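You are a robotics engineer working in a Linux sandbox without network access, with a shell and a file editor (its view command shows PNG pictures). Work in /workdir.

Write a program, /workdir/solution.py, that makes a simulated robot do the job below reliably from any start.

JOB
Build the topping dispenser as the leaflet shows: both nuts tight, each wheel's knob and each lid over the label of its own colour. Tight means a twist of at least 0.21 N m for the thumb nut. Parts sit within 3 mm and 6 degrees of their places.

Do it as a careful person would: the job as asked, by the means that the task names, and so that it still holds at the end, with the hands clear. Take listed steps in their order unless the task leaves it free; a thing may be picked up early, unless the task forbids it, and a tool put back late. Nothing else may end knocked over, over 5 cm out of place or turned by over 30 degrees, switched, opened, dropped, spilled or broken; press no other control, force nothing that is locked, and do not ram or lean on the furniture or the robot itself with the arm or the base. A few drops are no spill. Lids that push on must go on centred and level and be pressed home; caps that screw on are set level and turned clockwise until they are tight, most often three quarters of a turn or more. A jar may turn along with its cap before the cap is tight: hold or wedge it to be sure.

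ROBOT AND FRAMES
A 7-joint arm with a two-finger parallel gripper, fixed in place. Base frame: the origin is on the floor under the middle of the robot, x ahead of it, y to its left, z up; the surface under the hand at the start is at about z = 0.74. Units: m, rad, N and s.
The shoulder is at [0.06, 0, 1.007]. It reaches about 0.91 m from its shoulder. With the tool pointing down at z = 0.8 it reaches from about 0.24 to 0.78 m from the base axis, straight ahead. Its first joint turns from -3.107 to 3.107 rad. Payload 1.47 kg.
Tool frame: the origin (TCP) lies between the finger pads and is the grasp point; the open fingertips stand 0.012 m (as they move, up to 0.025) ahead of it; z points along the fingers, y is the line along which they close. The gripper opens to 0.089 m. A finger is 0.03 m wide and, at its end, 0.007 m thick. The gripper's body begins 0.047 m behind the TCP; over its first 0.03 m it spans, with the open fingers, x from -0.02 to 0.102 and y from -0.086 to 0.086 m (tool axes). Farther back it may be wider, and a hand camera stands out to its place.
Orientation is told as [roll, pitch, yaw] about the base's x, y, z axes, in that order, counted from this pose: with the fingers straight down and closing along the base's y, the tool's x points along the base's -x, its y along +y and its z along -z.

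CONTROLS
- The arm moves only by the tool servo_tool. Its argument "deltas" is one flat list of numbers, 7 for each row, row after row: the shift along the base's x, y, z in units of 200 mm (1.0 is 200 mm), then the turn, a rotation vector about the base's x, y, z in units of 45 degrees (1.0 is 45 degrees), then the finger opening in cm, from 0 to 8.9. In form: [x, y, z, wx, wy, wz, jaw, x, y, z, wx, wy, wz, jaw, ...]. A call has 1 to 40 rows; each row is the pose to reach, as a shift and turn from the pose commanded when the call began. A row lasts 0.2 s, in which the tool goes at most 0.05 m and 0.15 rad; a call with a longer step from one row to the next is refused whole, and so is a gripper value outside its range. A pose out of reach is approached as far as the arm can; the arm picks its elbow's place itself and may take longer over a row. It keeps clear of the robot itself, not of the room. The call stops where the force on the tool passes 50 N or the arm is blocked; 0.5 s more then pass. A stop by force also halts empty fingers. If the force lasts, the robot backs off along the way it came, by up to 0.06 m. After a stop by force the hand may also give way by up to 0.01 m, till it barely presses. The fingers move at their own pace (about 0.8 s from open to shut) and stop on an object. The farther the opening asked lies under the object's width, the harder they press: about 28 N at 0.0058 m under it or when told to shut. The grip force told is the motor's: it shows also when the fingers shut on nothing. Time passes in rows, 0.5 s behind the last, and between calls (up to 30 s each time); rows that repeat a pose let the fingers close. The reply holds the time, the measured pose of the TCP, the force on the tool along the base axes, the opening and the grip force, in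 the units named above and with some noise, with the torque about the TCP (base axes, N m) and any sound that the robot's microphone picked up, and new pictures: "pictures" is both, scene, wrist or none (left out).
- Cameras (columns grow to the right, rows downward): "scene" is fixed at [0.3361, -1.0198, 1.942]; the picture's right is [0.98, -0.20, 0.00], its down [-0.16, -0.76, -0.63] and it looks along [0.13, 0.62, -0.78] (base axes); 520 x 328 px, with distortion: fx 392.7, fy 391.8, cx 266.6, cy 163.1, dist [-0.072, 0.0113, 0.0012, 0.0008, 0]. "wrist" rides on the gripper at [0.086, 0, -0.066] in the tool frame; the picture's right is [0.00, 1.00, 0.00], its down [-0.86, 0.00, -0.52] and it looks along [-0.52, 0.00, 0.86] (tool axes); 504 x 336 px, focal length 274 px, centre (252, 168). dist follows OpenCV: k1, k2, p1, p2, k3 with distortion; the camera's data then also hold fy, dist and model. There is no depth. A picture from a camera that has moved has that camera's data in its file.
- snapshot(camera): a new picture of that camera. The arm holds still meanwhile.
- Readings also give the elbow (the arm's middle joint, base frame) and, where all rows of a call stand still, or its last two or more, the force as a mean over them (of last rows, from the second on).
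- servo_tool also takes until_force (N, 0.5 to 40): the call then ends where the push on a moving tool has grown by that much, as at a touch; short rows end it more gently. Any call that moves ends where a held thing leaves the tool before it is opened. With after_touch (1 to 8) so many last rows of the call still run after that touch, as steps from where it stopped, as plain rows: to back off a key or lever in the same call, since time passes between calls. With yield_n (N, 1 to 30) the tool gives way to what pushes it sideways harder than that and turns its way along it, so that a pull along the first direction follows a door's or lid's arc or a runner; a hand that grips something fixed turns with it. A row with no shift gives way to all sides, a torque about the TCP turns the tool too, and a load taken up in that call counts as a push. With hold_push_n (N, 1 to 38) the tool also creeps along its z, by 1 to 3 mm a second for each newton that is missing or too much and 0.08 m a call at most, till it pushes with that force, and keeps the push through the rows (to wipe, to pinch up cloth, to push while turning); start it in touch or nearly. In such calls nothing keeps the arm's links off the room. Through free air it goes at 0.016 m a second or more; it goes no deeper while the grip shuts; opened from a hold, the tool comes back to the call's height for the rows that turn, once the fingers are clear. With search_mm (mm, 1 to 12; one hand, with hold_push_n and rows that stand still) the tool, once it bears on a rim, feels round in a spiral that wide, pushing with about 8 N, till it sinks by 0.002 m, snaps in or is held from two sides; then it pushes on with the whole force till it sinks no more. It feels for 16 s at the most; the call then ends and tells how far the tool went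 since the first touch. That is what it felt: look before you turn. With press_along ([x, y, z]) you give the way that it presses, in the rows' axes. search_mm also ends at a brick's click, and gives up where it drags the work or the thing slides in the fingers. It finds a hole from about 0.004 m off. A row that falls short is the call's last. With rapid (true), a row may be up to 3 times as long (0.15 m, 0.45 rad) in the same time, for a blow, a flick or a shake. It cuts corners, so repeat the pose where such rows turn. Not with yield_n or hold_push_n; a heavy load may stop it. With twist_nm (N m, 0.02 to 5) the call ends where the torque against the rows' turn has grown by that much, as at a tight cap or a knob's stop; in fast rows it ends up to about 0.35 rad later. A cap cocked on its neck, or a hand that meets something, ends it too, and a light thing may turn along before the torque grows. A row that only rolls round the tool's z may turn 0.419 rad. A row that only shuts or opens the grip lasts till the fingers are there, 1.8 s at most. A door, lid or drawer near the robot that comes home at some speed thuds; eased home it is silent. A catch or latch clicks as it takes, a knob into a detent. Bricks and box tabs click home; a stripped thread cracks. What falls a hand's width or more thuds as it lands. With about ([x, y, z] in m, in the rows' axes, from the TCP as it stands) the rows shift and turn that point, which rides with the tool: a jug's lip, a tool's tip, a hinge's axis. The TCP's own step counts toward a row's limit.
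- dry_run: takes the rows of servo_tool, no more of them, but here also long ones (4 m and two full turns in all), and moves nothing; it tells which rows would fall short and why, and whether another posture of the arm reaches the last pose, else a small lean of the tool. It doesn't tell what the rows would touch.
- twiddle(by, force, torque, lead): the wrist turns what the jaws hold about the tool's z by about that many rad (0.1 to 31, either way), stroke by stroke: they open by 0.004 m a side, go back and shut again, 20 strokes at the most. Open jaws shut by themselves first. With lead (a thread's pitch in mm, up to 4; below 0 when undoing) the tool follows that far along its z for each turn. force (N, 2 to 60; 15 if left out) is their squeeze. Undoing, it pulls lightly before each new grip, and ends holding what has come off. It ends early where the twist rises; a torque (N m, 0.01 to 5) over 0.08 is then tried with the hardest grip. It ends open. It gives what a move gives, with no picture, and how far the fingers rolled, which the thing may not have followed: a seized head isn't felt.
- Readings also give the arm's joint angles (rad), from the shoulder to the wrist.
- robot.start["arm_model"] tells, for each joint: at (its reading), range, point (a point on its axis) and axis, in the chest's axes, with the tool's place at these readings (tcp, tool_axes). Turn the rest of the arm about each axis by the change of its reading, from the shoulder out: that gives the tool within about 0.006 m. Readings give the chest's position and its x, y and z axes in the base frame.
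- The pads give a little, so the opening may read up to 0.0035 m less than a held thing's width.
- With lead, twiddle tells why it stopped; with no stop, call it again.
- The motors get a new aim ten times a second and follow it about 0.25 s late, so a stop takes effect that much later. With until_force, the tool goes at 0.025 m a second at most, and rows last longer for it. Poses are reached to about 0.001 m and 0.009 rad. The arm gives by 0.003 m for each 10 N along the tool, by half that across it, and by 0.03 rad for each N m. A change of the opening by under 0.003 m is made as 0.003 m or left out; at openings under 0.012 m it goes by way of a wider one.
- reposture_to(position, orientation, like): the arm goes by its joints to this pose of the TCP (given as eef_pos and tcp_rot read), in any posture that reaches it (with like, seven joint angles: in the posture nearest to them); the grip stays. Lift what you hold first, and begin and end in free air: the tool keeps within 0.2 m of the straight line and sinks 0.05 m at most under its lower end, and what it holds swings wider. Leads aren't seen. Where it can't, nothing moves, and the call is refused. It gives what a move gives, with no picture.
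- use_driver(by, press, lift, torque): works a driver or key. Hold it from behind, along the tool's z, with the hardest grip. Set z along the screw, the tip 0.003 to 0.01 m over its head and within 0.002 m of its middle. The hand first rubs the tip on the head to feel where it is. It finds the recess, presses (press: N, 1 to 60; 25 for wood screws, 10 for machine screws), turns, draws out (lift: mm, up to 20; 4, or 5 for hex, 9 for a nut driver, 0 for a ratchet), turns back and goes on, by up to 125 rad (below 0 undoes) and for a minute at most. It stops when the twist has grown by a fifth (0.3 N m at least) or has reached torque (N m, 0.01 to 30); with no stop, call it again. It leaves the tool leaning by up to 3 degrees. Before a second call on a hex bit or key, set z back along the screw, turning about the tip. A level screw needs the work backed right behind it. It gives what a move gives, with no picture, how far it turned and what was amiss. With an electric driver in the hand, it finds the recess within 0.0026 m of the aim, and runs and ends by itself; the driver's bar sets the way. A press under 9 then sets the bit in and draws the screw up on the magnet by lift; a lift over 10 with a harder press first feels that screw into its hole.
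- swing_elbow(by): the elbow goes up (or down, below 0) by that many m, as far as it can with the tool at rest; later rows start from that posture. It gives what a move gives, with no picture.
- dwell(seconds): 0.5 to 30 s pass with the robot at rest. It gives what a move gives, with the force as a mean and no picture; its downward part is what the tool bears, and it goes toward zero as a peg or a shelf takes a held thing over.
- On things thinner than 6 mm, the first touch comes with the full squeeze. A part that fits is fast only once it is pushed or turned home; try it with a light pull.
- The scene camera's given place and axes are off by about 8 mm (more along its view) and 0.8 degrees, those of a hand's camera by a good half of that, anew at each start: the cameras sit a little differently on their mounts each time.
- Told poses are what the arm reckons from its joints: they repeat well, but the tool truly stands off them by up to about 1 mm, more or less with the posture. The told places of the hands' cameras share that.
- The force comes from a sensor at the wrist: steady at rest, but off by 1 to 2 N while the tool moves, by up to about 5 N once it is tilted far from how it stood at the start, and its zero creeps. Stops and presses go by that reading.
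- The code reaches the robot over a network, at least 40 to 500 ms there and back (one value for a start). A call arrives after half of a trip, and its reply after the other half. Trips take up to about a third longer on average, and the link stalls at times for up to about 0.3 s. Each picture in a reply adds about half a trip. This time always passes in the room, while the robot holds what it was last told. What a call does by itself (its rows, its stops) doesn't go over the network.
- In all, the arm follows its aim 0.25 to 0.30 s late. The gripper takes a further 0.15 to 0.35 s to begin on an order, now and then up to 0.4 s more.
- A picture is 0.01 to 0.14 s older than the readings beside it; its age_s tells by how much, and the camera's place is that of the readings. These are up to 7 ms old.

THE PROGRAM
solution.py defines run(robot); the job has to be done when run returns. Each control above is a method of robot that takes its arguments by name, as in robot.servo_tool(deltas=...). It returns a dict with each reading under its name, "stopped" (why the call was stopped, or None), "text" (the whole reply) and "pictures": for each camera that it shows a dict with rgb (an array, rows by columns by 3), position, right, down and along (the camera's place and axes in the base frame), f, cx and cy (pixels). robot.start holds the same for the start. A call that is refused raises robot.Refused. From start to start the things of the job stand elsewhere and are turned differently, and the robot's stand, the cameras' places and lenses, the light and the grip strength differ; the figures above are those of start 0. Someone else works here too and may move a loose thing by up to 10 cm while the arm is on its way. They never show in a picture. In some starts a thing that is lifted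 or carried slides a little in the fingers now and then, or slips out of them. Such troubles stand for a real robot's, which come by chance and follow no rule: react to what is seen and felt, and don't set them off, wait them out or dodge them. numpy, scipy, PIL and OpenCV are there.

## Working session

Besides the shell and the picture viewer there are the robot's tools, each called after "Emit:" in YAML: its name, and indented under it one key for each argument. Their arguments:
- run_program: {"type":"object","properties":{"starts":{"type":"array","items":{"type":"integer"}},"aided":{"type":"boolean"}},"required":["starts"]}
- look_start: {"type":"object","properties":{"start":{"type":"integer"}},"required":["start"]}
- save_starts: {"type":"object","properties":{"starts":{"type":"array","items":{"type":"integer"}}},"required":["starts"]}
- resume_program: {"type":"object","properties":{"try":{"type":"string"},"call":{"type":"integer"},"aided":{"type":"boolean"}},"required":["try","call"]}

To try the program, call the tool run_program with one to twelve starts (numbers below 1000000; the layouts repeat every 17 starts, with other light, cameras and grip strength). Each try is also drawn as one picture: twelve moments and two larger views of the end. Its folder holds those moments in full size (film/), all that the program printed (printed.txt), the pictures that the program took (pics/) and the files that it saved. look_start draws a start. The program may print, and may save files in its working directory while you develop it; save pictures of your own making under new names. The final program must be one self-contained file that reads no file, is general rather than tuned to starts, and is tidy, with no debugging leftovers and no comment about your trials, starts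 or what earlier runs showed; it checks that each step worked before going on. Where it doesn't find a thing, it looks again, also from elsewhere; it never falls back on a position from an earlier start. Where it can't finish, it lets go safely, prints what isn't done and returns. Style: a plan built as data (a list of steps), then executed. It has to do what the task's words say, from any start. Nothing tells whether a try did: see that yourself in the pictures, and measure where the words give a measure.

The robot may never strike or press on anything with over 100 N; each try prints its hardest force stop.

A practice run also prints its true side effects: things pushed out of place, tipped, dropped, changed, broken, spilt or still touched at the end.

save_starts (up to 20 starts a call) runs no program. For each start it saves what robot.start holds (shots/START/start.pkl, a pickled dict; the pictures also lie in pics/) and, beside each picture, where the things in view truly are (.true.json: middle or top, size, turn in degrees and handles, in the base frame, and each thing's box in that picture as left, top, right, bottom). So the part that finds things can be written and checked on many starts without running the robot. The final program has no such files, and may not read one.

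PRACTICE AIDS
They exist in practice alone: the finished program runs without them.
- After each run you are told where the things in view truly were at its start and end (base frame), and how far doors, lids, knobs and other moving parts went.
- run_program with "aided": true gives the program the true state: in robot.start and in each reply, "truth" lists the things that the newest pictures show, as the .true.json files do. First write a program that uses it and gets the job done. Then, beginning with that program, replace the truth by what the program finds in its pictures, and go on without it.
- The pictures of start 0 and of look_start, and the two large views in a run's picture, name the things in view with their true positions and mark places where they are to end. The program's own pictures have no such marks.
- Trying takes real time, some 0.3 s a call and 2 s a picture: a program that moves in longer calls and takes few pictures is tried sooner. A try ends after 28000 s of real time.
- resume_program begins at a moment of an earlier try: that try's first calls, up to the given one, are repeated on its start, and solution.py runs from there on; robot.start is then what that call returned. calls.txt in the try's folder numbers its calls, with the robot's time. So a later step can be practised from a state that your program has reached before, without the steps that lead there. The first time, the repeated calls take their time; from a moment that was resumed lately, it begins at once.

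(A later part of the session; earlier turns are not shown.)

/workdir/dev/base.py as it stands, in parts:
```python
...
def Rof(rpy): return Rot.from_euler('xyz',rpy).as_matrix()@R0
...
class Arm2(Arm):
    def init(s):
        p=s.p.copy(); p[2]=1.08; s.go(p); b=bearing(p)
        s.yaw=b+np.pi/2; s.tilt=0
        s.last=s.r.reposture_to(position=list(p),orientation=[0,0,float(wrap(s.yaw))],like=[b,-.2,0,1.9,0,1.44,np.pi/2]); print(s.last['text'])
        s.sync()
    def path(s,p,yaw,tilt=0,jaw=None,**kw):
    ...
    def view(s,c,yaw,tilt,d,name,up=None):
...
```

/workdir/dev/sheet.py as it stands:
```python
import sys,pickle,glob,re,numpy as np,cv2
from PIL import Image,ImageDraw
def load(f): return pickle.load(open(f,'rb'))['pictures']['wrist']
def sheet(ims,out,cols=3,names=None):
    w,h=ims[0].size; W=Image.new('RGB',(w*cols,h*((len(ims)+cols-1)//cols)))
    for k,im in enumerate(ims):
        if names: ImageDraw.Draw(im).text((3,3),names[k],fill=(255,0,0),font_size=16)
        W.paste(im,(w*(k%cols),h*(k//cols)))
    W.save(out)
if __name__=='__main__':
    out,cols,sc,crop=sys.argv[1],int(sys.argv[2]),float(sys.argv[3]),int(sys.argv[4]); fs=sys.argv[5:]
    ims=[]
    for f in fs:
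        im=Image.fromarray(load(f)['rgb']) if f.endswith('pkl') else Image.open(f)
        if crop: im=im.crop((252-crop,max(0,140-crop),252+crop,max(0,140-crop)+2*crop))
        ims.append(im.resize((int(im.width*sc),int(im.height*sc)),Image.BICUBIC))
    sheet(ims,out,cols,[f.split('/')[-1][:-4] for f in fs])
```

View /workdir/v/a.png

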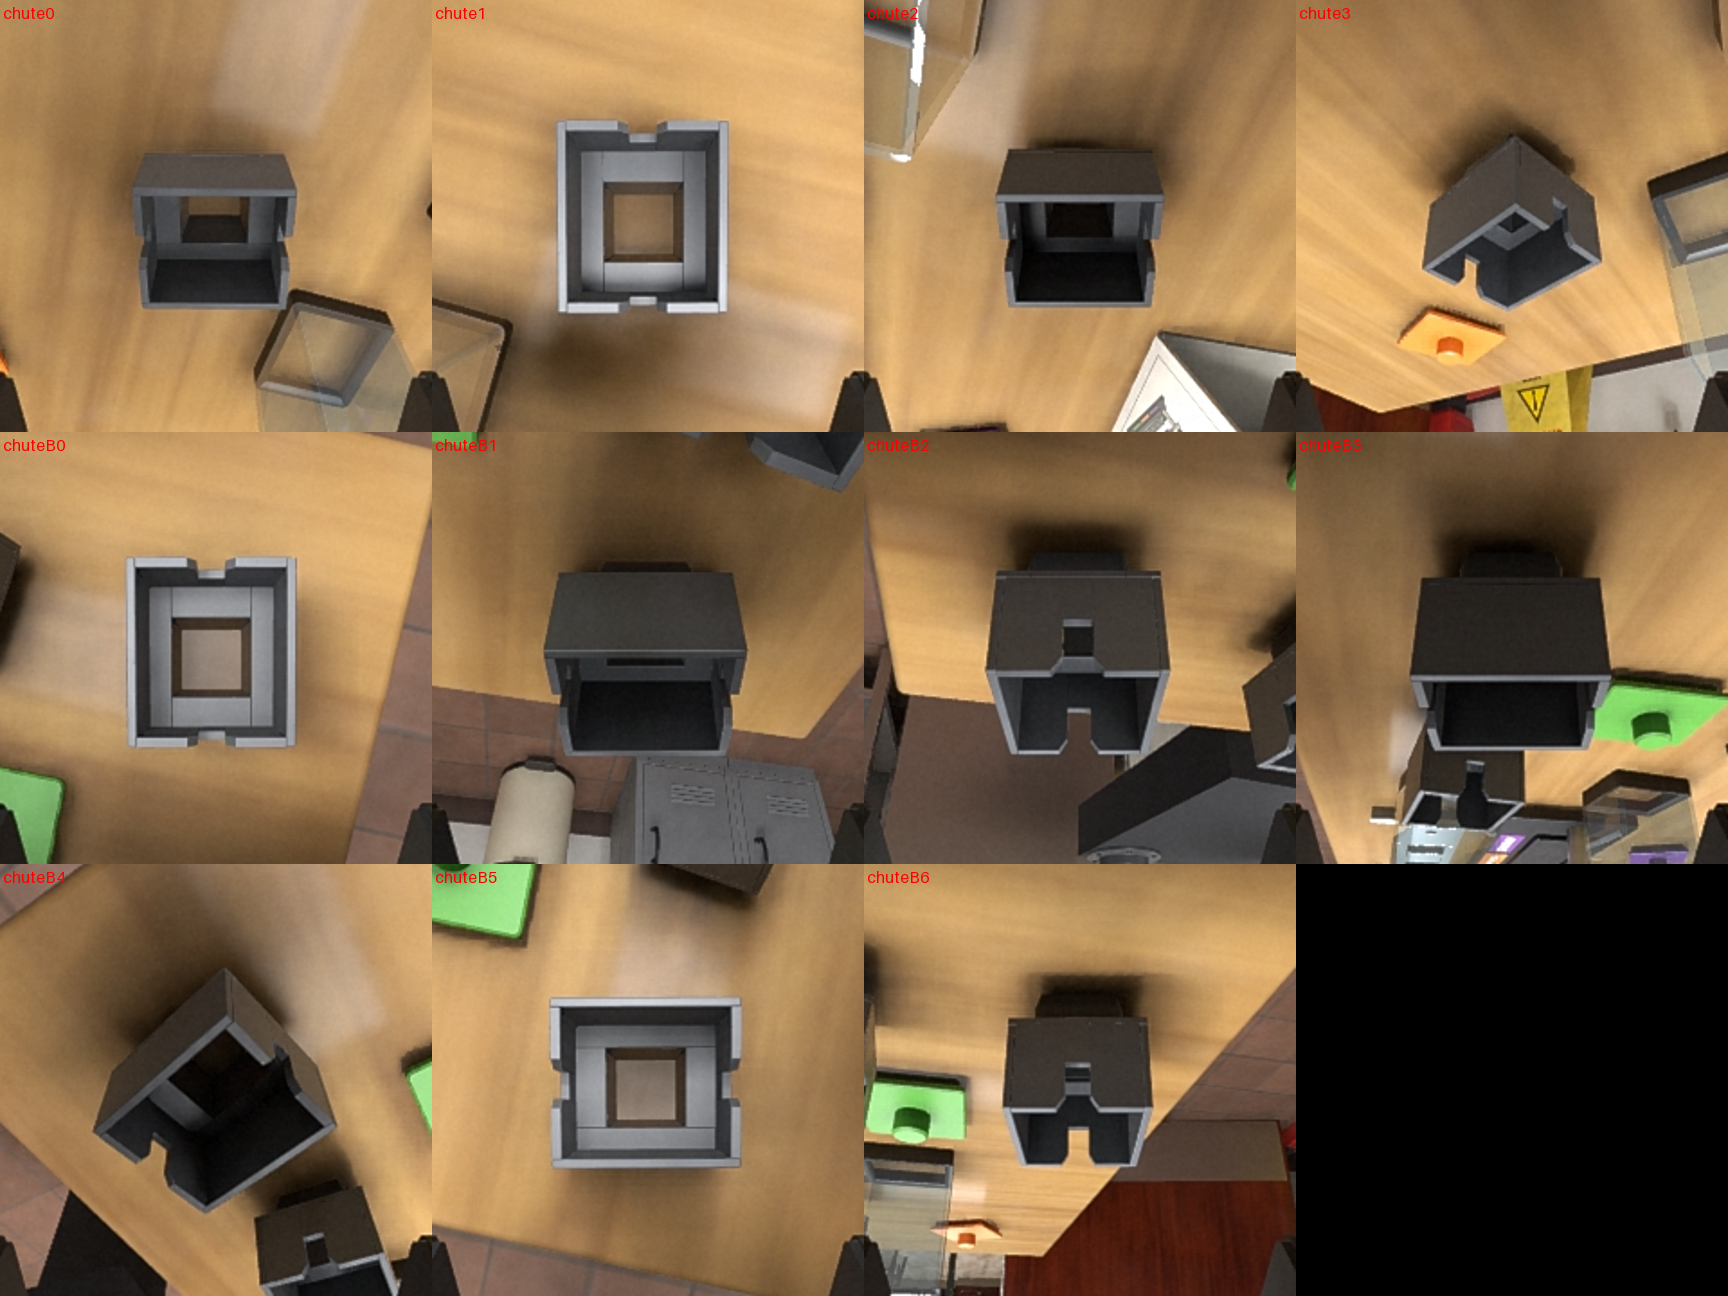

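View /workdir/v/b.png

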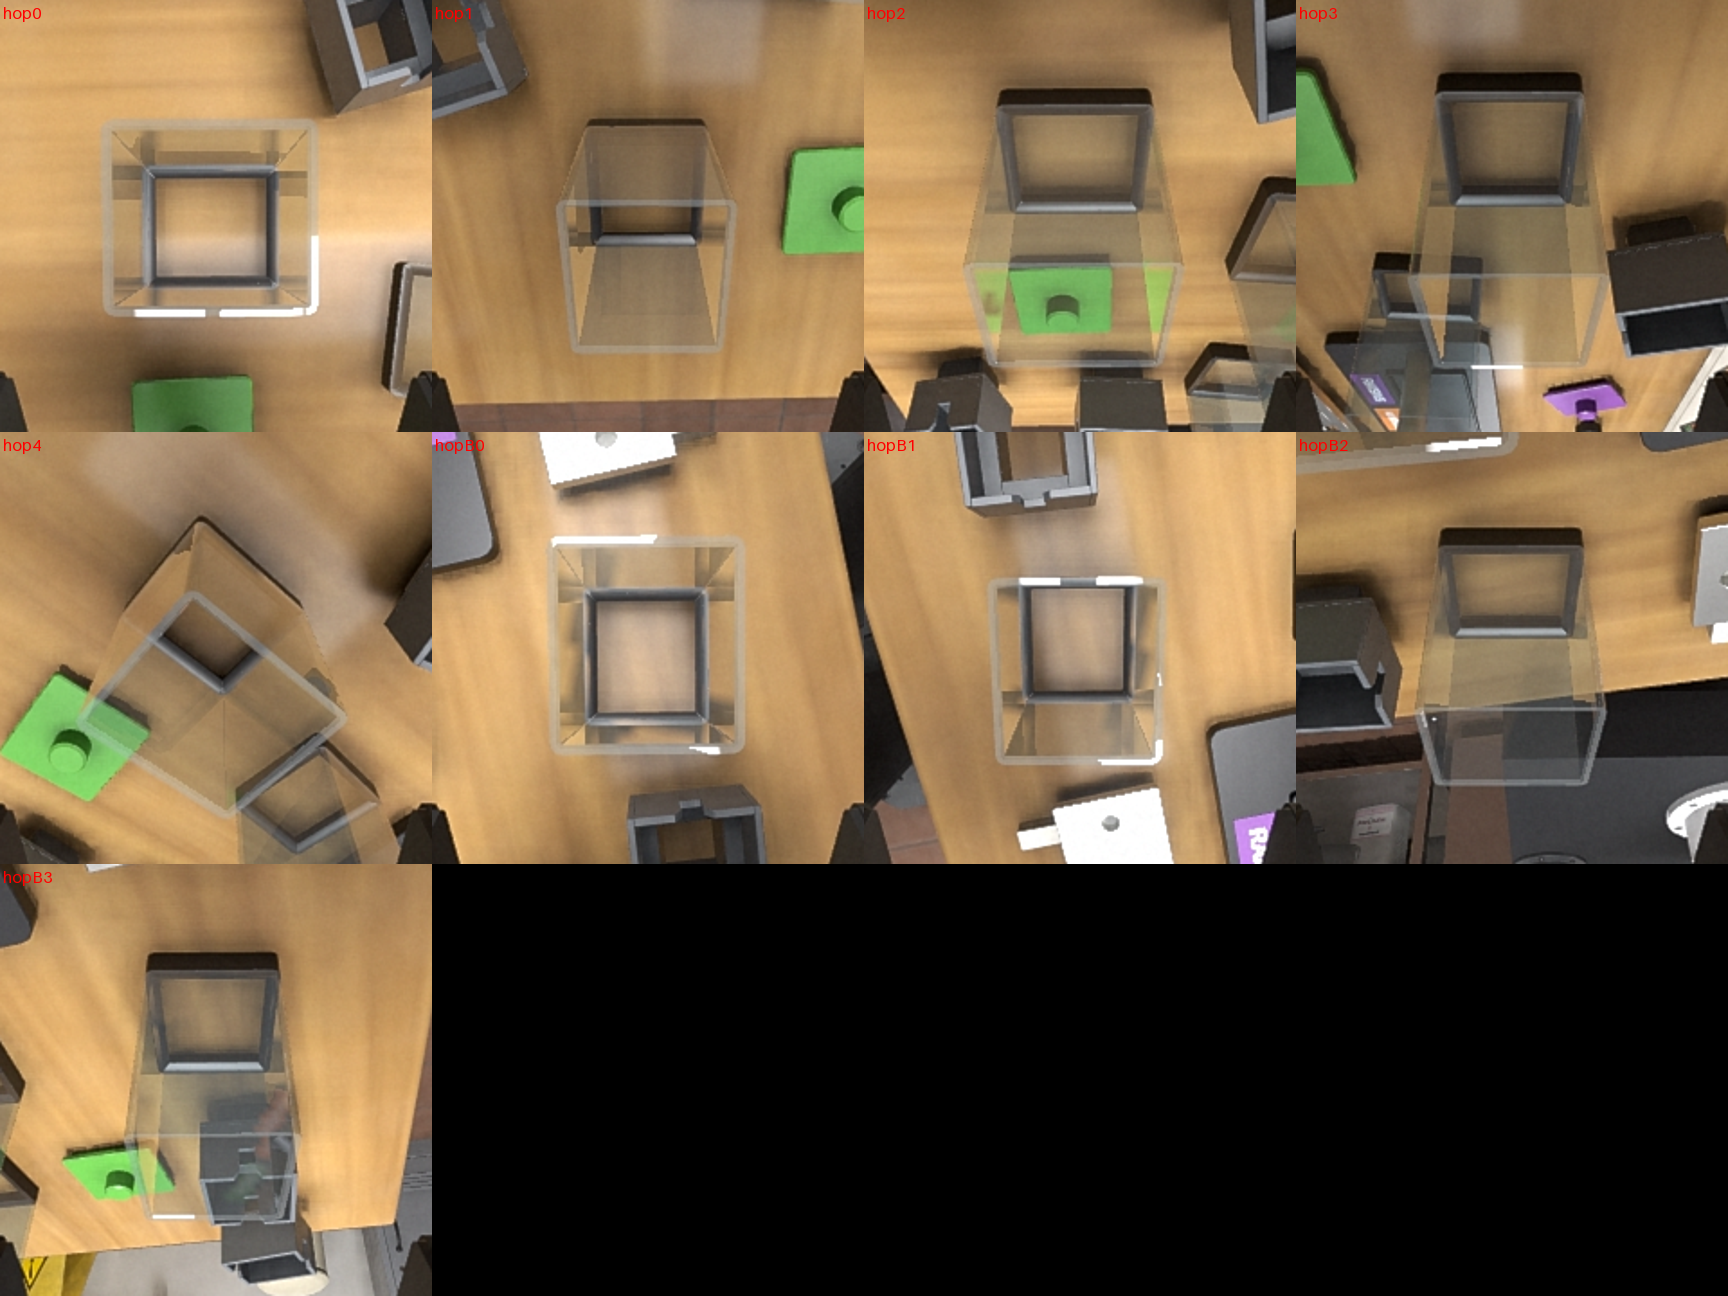

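```bash
cd /workdir; R=runs/006_start0; python3 dev/sheet.py v/a.png 4 1.8 120 $R/wheel*.pkl $R/lidB{0,3}.pkl $R/nut3.pkl;  python3 dev/sheet.py v/b.png 3 1.2 0 $R/bridge{0,B0,B3}.pkl $R/tray{1,3,B1,B2,B3}.pkl $R/grate0.pkl
```

```text
(no output)
```

View /workdir/v/a.png

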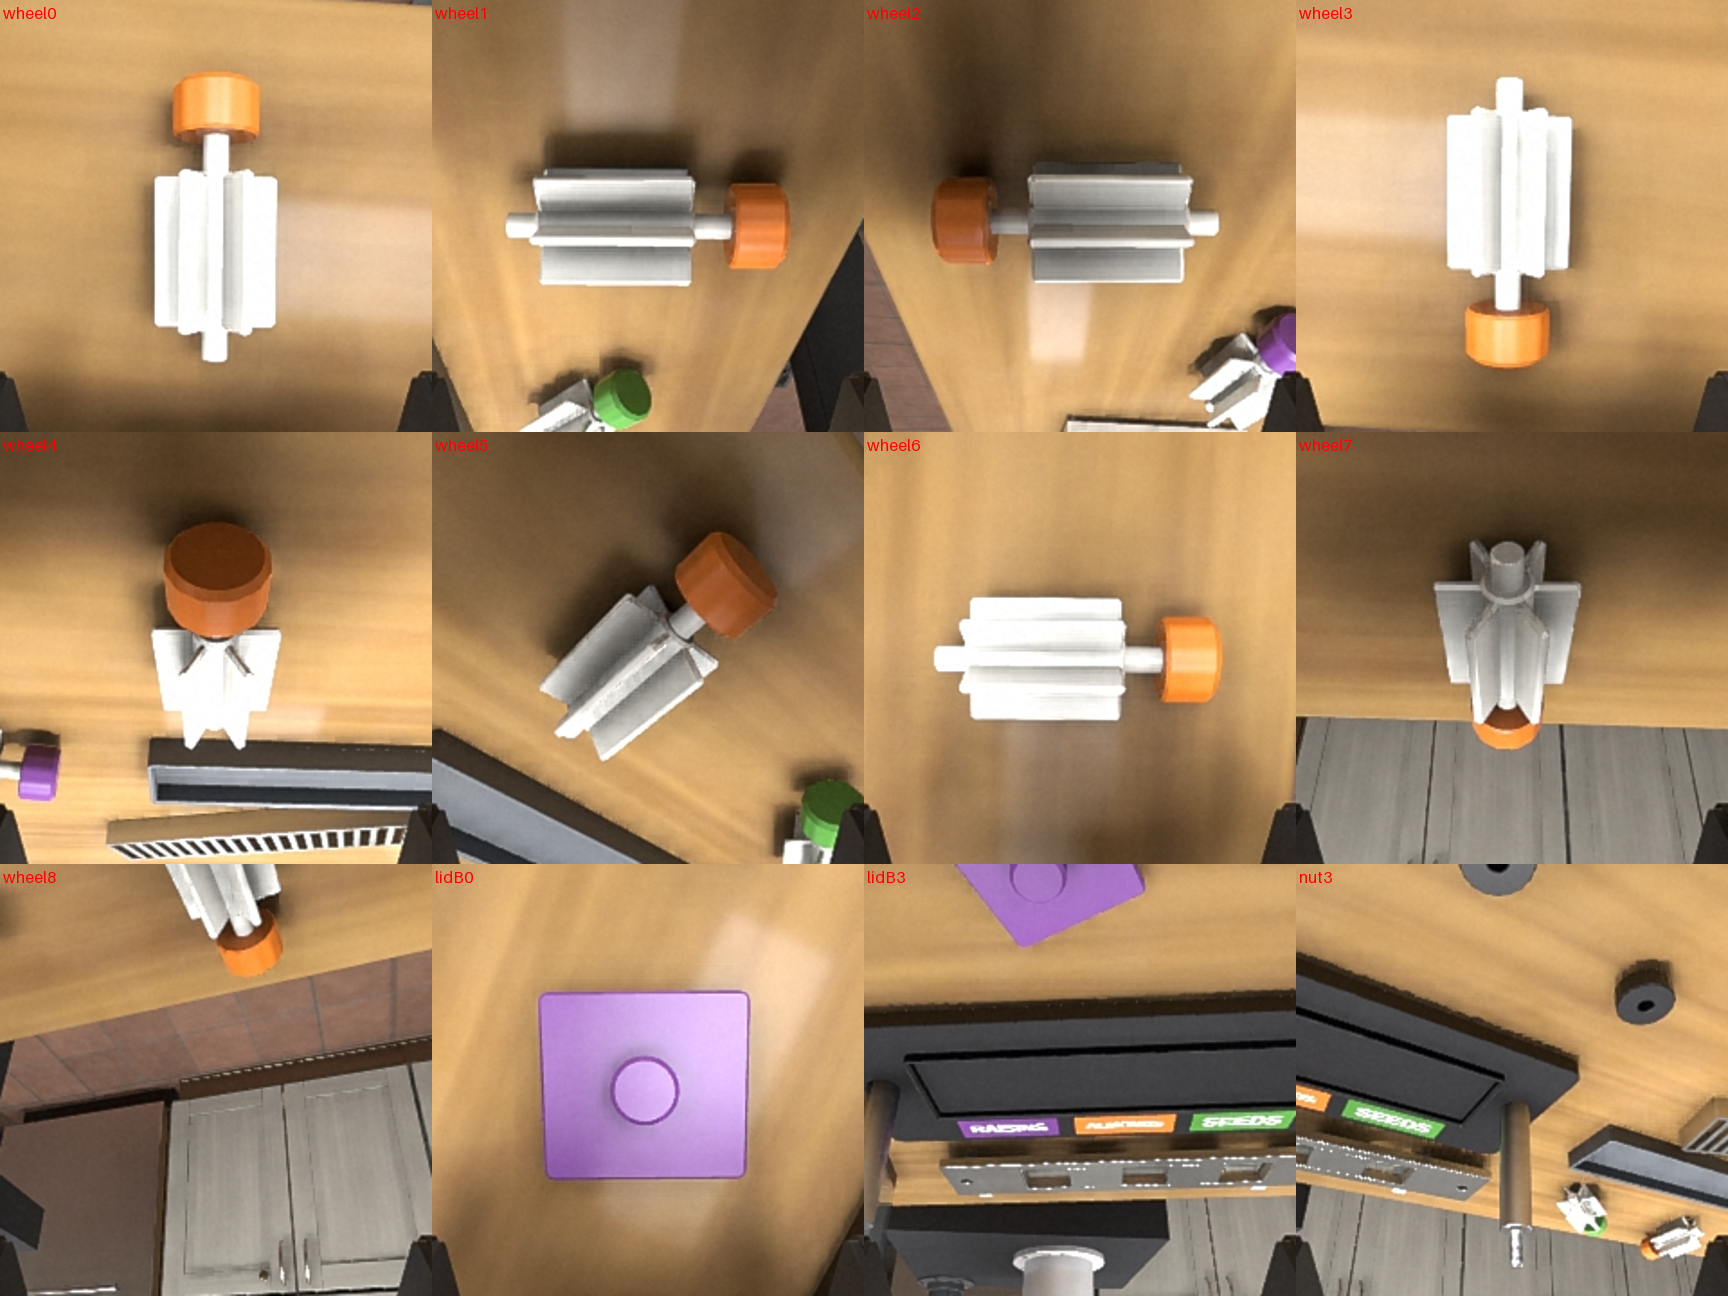

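View /workdir/v/b.png

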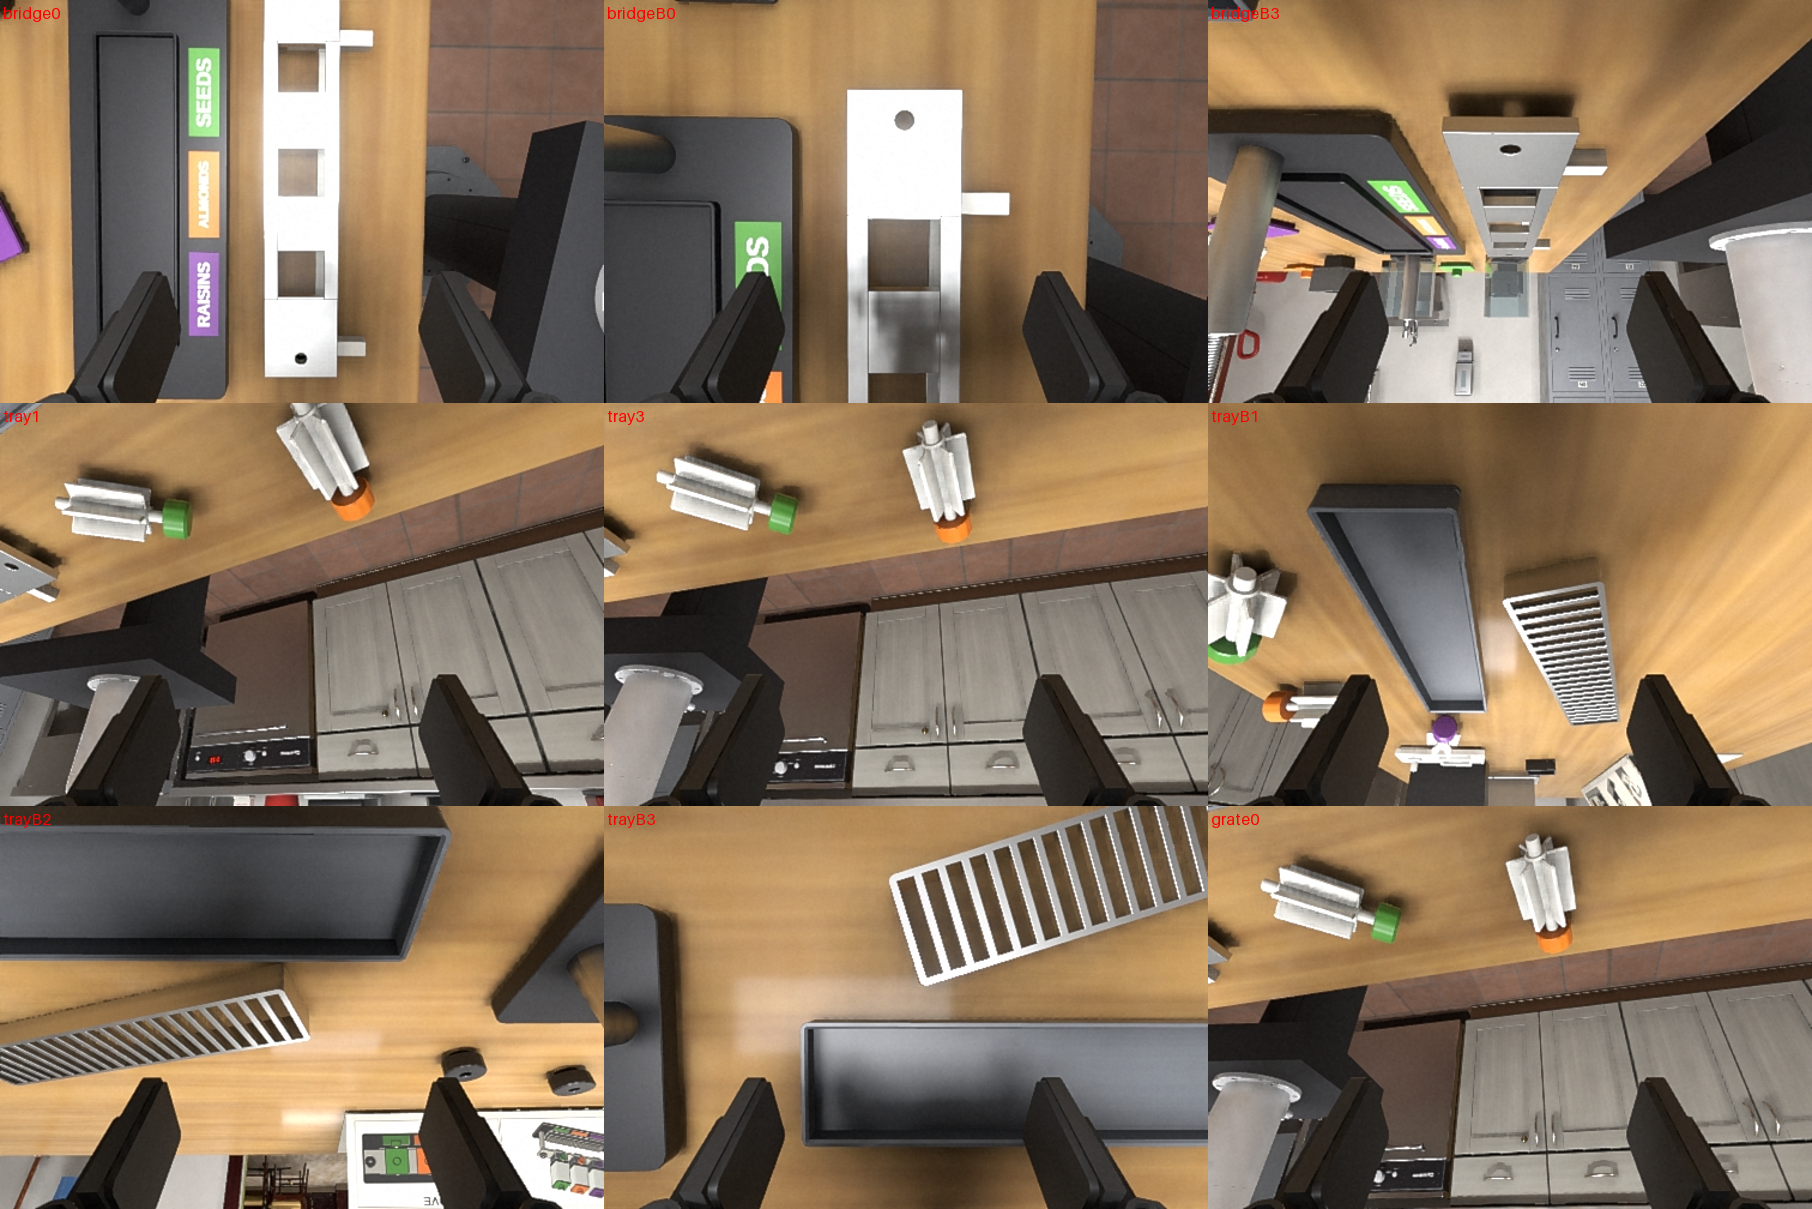

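```bash
cd /workdir
cat > dev/ortho.py <<'E'
import numpy as np,cv2,pickle
def load(f): return pickle.load(open(f,'rb'))['pictures']['wrist']
def ortho(p,c,yaw,z,w,h,res,grid=0.01):
    xs=(np.arange(int(w/res))+.5)*res-w/2; ys=h/2-(np.arange(int(h/res))+.5)*res
    X,Y=np.meshgrid(xs,ys); a=np.radians(yaw)
    P=np.stack([c[0]+np.cos(a)*X-np.sin(a)*Y,c[1]+np.sin(a)*X+np.cos(a)*Y,z+0*X],-1)-p['position']
    d=P@p['along']; u=p['f']*(P@p['right'])/d+p['cx']-.5; v=p['f']*(P@p['down'])/d+p['cy']-.5
    im=cv2.remap(p['rgb'],u.astype('f4'),v.astype('f4'),cv2.INTER_CUBIC)
    for k in np.arange(-30,31):
        x=int((k*grid+w/2)/res); y=int((h/2-k*grid)/res)
        if 0<=x<im.shape[1]: cv2.line(im,(x,0),(x,12),(255,0,0)); (k%2==0) and cv2.putText(im,str(int(round(k*grid*1000))),(x-10,24),0,.35,(255,0,0))
        if 0<=y<im.shape[0]: cv2.line(im,(0,y),(12,y),(255,0,0)); cv2.putText(im,str(int(round(k*grid*1000))),(14,y+4),0,.35,(255,0,0))
    return im
E
python3 - <<'E'
import sys; sys.path.insert(0,'/workdir/dev')
from ortho import *
a=ortho(load('/workdir/runs/005_start0/stand0.pkl'),[.502,-.001],-80,.75,.36,.15,.00025)
b=ortho(load('/workdir/runs/006_start0/bridge0.pkl'),[.387,-.041],-79,.76,.36,.09,.00025)
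cv2.imwrite('/workdir/v/a.png',np.vstack([a,b])[...,::-1])
E
```

```text
(no output)
```

View /workdir/v/a.png

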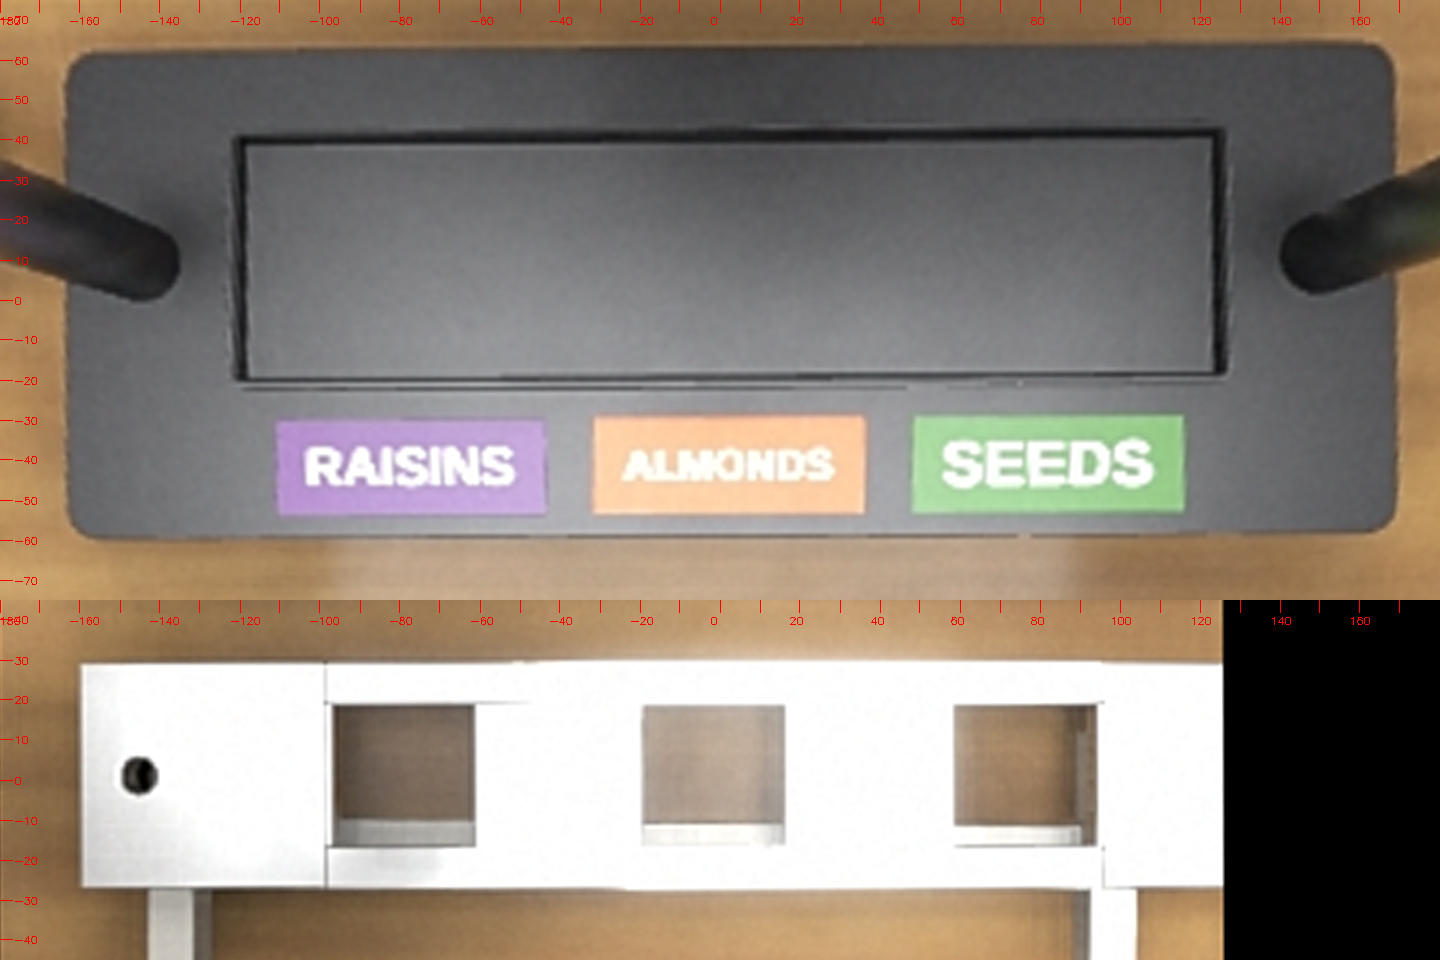

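```bash
cd /workdir; mkdir -p src; cat > src/10_geom.py <<'E'
import itertools
from dataclasses import dataclass, field

import cv2
import numpy as np
from scipy import ndimage
from scipy.spatial.transform import Rotation

MM = 0.001
DEG = np.pi / 180
UP = np.array([0.0, 0.0, 1.0])


# ---------------------------------------------------------------- frames

def turn(vector):
    return cv2.Rodrigues(np.asarray(vector, float))[0]


def turn_vector(matrix):
    return Rotation.from_matrix(matrix[:3, :3]).as_rotvec()


def frame(position=(0, 0, 0), rotation=None):
    pose = np.eye(4)
    pose[:3, 3] = position
    if rotation is not None:
        pose[:3, :3] = rotation
    return pose


def flat(x=0.0, y=0.0, z=0.0, yaw=0.0):
    return frame((x, y, z), turn((0, 0, yaw)))


def inverse(pose):
    return frame(-pose[:3, :3].T @ pose[:3, 3], pose[:3, :3].T)


def carry(pose, points):
    return np.asarray(points, float) @ pose[:3, :3].T + pose[:3, 3]


def shifted(pose, by):
    return frame(pose[:3, 3] + by, pose[:3, :3])


def nudged(pose, step, pivot):
    """The pose after a shift step[:3] and a turn step[3:] about the pivot."""
    rotation = turn(step[3:])
    return frame(pivot + step[:3] + rotation @ (pose[:3, 3] - pivot), rotation @ pose[:3, :3])


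def wrap(angle):
    return (angle + np.pi) % (2 * np.pi) - np.pi


def heading(vector):
    return np.arctan2(vector[1], vector[0])


def unit(vector):
    return vector / (np.linalg.norm(vector, axis=-1, keepdims=True) + 1e-12)


def length(vector):
    return float(np.linalg.norm(vector))


E
cat > src/20_shape.py <<'E'
# ---------------------------------------------------------------- shapes

class Shape:
    """A model given in mm: edges to look for, and convex solids that hide what is behind them."""

    def __init__(self):
        self.lines, self.rods, self.solids, self.boxes = [], [], [], []
        self.spots = None

    def line(self, a, b, weight=1.0):
        self.lines.append((np.array(a, float) * MM, np.array(b, float) * MM, weight))
        return self

    def rectangle(self, w, d, z, x=0.0, y=0.0, corner=1.0, weight=1.0):
        for side in (-1, 1):
            self.line((x - w / 2 + corner, y + side * d / 2, z), (x + w / 2 - corner, y + side * d / 2, z), weight)
            self.line((x + side * w / 2, y - d / 2 + corner, z), (x + side * w / 2, y + d / 2 - corner, z), weight)
        return self

    def uprights(self, w, d, low, high, weight=1.0):
        for i, j in itertools.product((-0.5, 0.5), repeat=2):
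            self.line((i * w, j * d, low + 1), (i * w, j * d, high - 1), weight)
        return self

    @staticmethod
    def spokes(axis, angles):
        u = np.roll(np.abs(axis), 1)
        return np.outer(np.cos(angles), u) + np.outer(np.sin(angles), np.cross(axis, u))

    def circle(self, centre, radius, axis=UP, weight=1.0):
        count = int(np.clip(3 * radius, 12, 30))
        angles = np.arange(count) * 2 * np.pi / count
        for out, along in zip(self.spokes(axis, angles), self.spokes(axis, angles + np.pi / 2)):
            point = np.array(centre) + radius * out
            self.line(point - along, point + along, weight)
        return self

    def block(self, w, d, low, high, x=0.0, y=0.0, rotation=np.eye(3), about=(0, 0, 0)):
        normals = np.vstack([np.eye(3), -np.eye(3)] + [np.eye(3)] * 2) @ rotation.T
        centre = about + rotation @ (np.array([x, y, (low + high) / 2]) - about)
        halves = np.tile([w / 2, d / 2, (high - low) / 2], 4)
        self.solids.append(np.c_[normals, (normals @ centre + halves) * MM])
        return self

    def walls(self, w, d, thick, low, high):
        for side in (-0.5, 0.5):
            self.block(w, thick, low, high, y=side * (d - thick)).block(thick, d, low, high, x=side * (w - thick))
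        return self

    def rod(self, a, b, radius, weight=1.0):
        a, b = np.array(a, float) * MM, np.array(b, float) * MM
        axis = unit(b - a)
        sides = self.spokes(axis, np.arange(10) * np.pi / 5)
        self.solids.append(np.c_[np.vstack([sides, axis, -axis]),
                                 np.r_[sides @ a + 0.95 * radius * MM, axis @ b, -axis @ a]])
        if weight:
            self.rods.append((a, b, radius * MM, weight))
        return self

    def edge_spots(self, eye, spacing=3 * MM):
        """Points on the edges with their tangents and weights, outlines of rods included."""
        def spread(lines):
            rows = [np.zeros((0, 7))]
            for a, b, weight in lines:
                count = int(np.clip(round(length(b - a) / spacing), 1, 40))
                parts = (np.arange(count)[:, None] + 0.5) / count
                rows.append(np.c_[a + parts * (b - a), np.tile(np.r_[unit(b - a), weight], (count, 1))])
            return np.vstack(rows)

        if self.spots is None:
            self.spots = spread(self.lines)
        outlines = []
        for a, b, radius, weight in self.rods:
            axis = unit(b - a)
            toward = eye - a - axis * ((eye - a) @ axis)
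            ratio = radius / max(length(toward), 1e-6)
            for side in (-1, 1) if ratio < 0.7 else ():
                out = radius * (ratio * unit(toward) + side * np.sqrt(1 - ratio ** 2) * np.cross(axis, unit(toward)))
                outlines.append((a + out + axis * MM, b + out - axis * MM, weight))
        spots = np.vstack([self.spots, spread(outlines)])
        return spots[:, :3], spots[:, 3:6], spots[:, 6]

    def hides(self, eye, points, margin=-0.3 * MM):
        """Which of the points cannot be seen from the eye, with the solids grown by the margin."""
        if not self.solids or not len(points):
            return np.zeros(len(points), bool)
        planes = np.array(self.solids, np.float32)
        normals, limits = planes[..., :3], planes[..., 3] + np.float32(margin)
        outside = np.tensordot(points.astype(np.float32), normals, (1, 2)) - limits
        rate = (normals @ eye.astype(np.float32) - limits) - outside
        with np.errstate(divide="ignore", invalid="ignore"):
            cut = -outside / rate
        enter = np.where(rate < 0, cut, 0).max(-1)
        leave = np.where(rate > 0, cut, 1).min(-1)
        return (np.maximum(enter, 0) < np.minimum(leave, 1)).any(-1)


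E
cat > src/30_view.py <<'E'
# ---------------------------------------------------------------- pictures and edge fitting

class View:
    """One picture of the hand camera."""

    def __init__(self, picture, eye, opening, held=None):
        self.eye, self.opening = eye, opening
        self.told = frame(picture["position"], Rotation.from_matrix(
            np.c_[picture["right"], picture["down"], picture["along"]]).as_matrix())
        self.f, self.centre = picture["f"], np.array([picture["cx"], picture["cy"]]) - 0.5
        self.rgb = np.ascontiguousarray(picture["rgb"])
        self.size = np.array(self.rgb.shape[1::-1])
        smooth = cv2.GaussianBlur(self.rgb.astype(np.float32), (0, 0), 0.6)
        self.slopes = [cv2.Scharr(smooth, -1, dx, 1 - dx) / 32 for dx in (1, 0)]
        self.tool = self.told @ inverse(eye.mount)
        self.hand = [(finger_shape(opening), self.tool)] + ([held] if held else [])

    @property
    def pose(self):
        return self.told @ self.eye.error

    def pixels(self, points):
        """Where points given in the camera's frame show."""
        return points[..., :2] / np.maximum(points[..., 2:], 1e-3) * self.f + self.centre

    def project(self, points):
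        return self.pixels(carry(inverse(self.pose), points))

    def inside(self, pixels, border=3):
        return ((pixels > border) & (pixels < self.size - 1 - border)).all(-1)

    def sees(self, points, others=()):
        """Which points of the base frame are in the picture and not behind the hand or the others."""
        seen = self.inside(self.project(points))
        for shape, pose in [*self.hand, *others]:
            back = inverse(pose)
            seen[seen] = ~shape.hides(carry(back, self.pose[:3, 3]), carry(back, points[seen]), shape_margin(shape))
        return seen

    def edge_strength(self, pixels, normals, offsets):
        """How sharply the colour changes across each spot, at the given offsets along its normal."""
        tangents = normals[:, ::-1] * [1, -1]
        spots = pixels[:, None] + offsets[:, None] * normals[:, None]
        spots = np.vstack([spots + k * tangents[:, None] for k in (-1.3, 0, 1.3)]).astype(np.float32)
        gx, gy = (cv2.remap(slope, spots, None, cv2.INTER_CUBIC).reshape(3, len(pixels), -1, 3).mean(0)
                  for slope in self.slopes)
        nx, ny = normals.T[:, :, None, None]
        across = np.linalg.norm(gx * nx + gy * ny, axis=-1)
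        return np.maximum(across - 0.7 * np.linalg.norm(gy * nx - gx * ny, axis=-1), 0)


def shape_margin(shape):
    return getattr(shape, "margin", 0.5 * MM)


class Trace:
    """The edges of one shape that one view should show, and the edge strength round them."""
    STEP = 0.5

    def __init__(self, view, shape, in_camera, others, reach):
        self.view = view
        eye = inverse(in_camera)[:3, 3]
        points, tangents, weights = shape.edge_spots(eye)
        keep = view.sees(carry(view.pose @ in_camera, points), others)
        keep[keep] = ~shape.hides(eye, points[keep])
        self.kept = keep
        self.points, self.weights = points[keep], weights[keep]
        self.pixels = view.pixels(carry(in_camera, self.points))
        along = view.pixels(carry(in_camera, self.points + tangents[keep] * MM)) - self.pixels
        self.weights = self.weights * np.minimum(np.linalg.norm(along, axis=1) * 1.5, 1)
        self.normals = unit(along)[:, ::-1] * [1, -1]
        self.offsets = np.arange(-reach - 1, reach + 1.01, self.STEP)
        self.strength = (view.edge_strength(self.pixels, self.normals, self.offsets) if keep.any()
                         else np.zeros((0, len(self.offsets))))

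    def moved(self, in_camera):
        return ((self.view.pixels(carry(in_camera, self.points)) - self.pixels) * self.normals).sum(1)

    def nearest_edges(self, spread):
        """For each spot: the offset of the edge that it most likely is, and how clear that edge is (0..1)."""
        left, mid, right = self.strength[:, :-2], self.strength[:, 1:-1], self.strength[:, 2:]
        clear = mid ** 2 / (mid ** 2 + 25) * ((mid >= left) & (mid > right))
        best = (clear * mid ** 0.25 * np.exp(-0.5 * (self.offsets[1:-1] / spread) ** 2)).argmax(1)
        a, b, c, clear = (each[np.arange(len(best)), best] for each in (left, mid, right, clear))
        return self.offsets[best + 1] + self.STEP * np.clip((c - a) / (2 * (2 * b - a - c) + 1e-6), -1, 1), clear


def fit_edges(items, place, doubt, reaches=(4, 3, 2, 2), start=None):
    """Fits parameters so that modelled edges meet those in the pictures.

    items: (view, shape, others); place(x) gives each item's pose in its camera; doubt: the spread
    expected of each parameter. Returns x, the share of the edges that were met, and x's covariance.
    """
    doubt = np.asarray(doubt, float)
    x = np.zeros(len(doubt)) if start is None else np.array(start, float)
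    share, normal = 0.0, np.eye(len(x))
    for reach in reaches:
        traces = [Trace(view, shape, pose, others, reach) for (view, shape, others), pose in zip(items, place(x))]
        weights = np.concatenate([trace.weights for trace in traces])
        if len(weights) < 8:
            return x, 0.0, np.diag(doubt ** 2)
        offsets, clear = np.hstack([trace.nearest_edges(0.6 * reach) for trace in traces])
        slopes = np.array([np.concatenate([trace.moved(pose) for trace, pose in zip(traces, place(x + step))])
                           for step in np.diag(doubt * 1e-3)]).T * 1e3
        step = np.zeros(len(x))
        for width in np.linspace(reach, max(reach / 4, 0.5), 4):
            trust = 0.3 * weights * clear / (1 + ((offsets - slopes @ step) / width) ** 2) ** 2
            normal = slopes.T @ (slopes * trust[:, None]) + np.eye(len(x))
            step = np.linalg.solve(normal, slopes.T @ (trust * offsets) - x / doubt)
        x = x + step * doubt
        share = np.average(clear * np.exp(-0.5 * ((offsets - slopes @ step) / 0.8) ** 2), weights=weights + 1e-9)
    return x, share, np.linalg.inv(normal) * np.outer(doubt, doubt)


E
python3 - <<'E'
import sys,pickle,numpy as np
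sys.path.insert(0,'/workdir/dev')
from base import *
np.set_printoptions(precision=4,suppress=True,linewidth=200)
for i in range(0,17,2):
    d=pickle.load(open(f'/workdir/shots/{i}/start.pkl','rb')); w=d['pictures']['wrist']; R=Rof(d['tcp_rot']); am=d['arm_model']
    Rm=np.array(am['tool_axes']).T
    print(i,R.T@(w['position']-d['eef_pos']),R.T@w['along'],R.T@w['right'],'|',Rm.T@(w['position']-am['tcp']-[0,0,1.007]),Rm.T@w['along'],Rm.T@w['right'],w['f'],w['cx'],w['cy'],w.get('dist'))
E
```

```text
0 [ 0.0866 -0.0001 -0.0651] [-0.5179 -0.0015  0.8555] [-0.0001  1.      0.0018] | [ 0.0866 -0.0001 -0.0652] [-0.517  -0.0007  0.856 ] [0.0002 1.     0.001 ] 274.3 252.0 168.0 None
2 [ 0.0864  0.     -0.0651] [-0.5156 -0.0002  0.8568] [0.0004 1.     0.0004] | [ 0.0865  0.0001 -0.0652] [-0.5156 -0.0002  0.8568] [0.0001 1.     0.0002] 274.3 252.0 168.0 None
4 [ 0.0865 -0.0002 -0.0656] [-0.5159 -0.001   0.8567] [0.0003 1.     0.0014] | [ 0.0866 -0.     -0.0654] [-0.5161 -0.0006  0.8566] [0.0004 1.     0.001 ] 274.3 252.0 168.0 None
6 [ 0.0867  0.0001 -0.0653] [-0.5185  0.0008  0.8552] [-0.0003  1.     -0.0011] | [ 0.0866  0.0002 -0.0653] [-0.5182  0.0003  0.8554] [-0.0007  1.     -0.0007] 274.3 252.0 168.0 None
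8 [ 0.0864 -0.0004 -0.0654] [-0.5169  0.0013  0.856 ] [ 0.0001  1.     -0.0015] | [ 0.0865  0.0001 -0.0651] [-0.5171  0.0006  0.8559] [-0.0001  1.     -0.0008] 274.3 252.0 168.0 None
10 [ 0.0867 -0.0002 -0.0651] [-0.518   0.0003  0.8554] [-0.0017  1.     -0.0013] | [ 0.0866 -0.     -0.0652] [-0.5186  0.0004  0.855 ] [-0.0002  1.     -0.0005] 274.3 252.0 168.0 None
12 [ 0.0871 -0.0002 -0.0652] [-0.5166  0.0004  0.8562] [ 0.0001  1.     -0.0005] | [ 0.0867 -0.0002 -0.0652] [-0.5163  0.      0.8564] [-0.      1.     -0.0001] 274.3 252.0 168.0 None
14 [ 0.0866 -0.0001 -0.0652] [-0.5164 -0.0007  0.8564] [-0.0003  1.      0.0005] | [ 0.0868 -0.     -0.0651] [-0.5167 -0.0011  0.8562] [-0.0003  1.      0.001 ] 274.3 252.0 168.0 None
16 [ 0.0866  0.0001 -0.0653] [-0.5176 -0.0009  0.8557] [-0.0006  1.      0.0005] | [ 0.0867  0.0003 -0.0653] [-0.518  -0.001   0.8554] [-0.0009  1.      0.0005] 274.3 252.0 168.0 None
```

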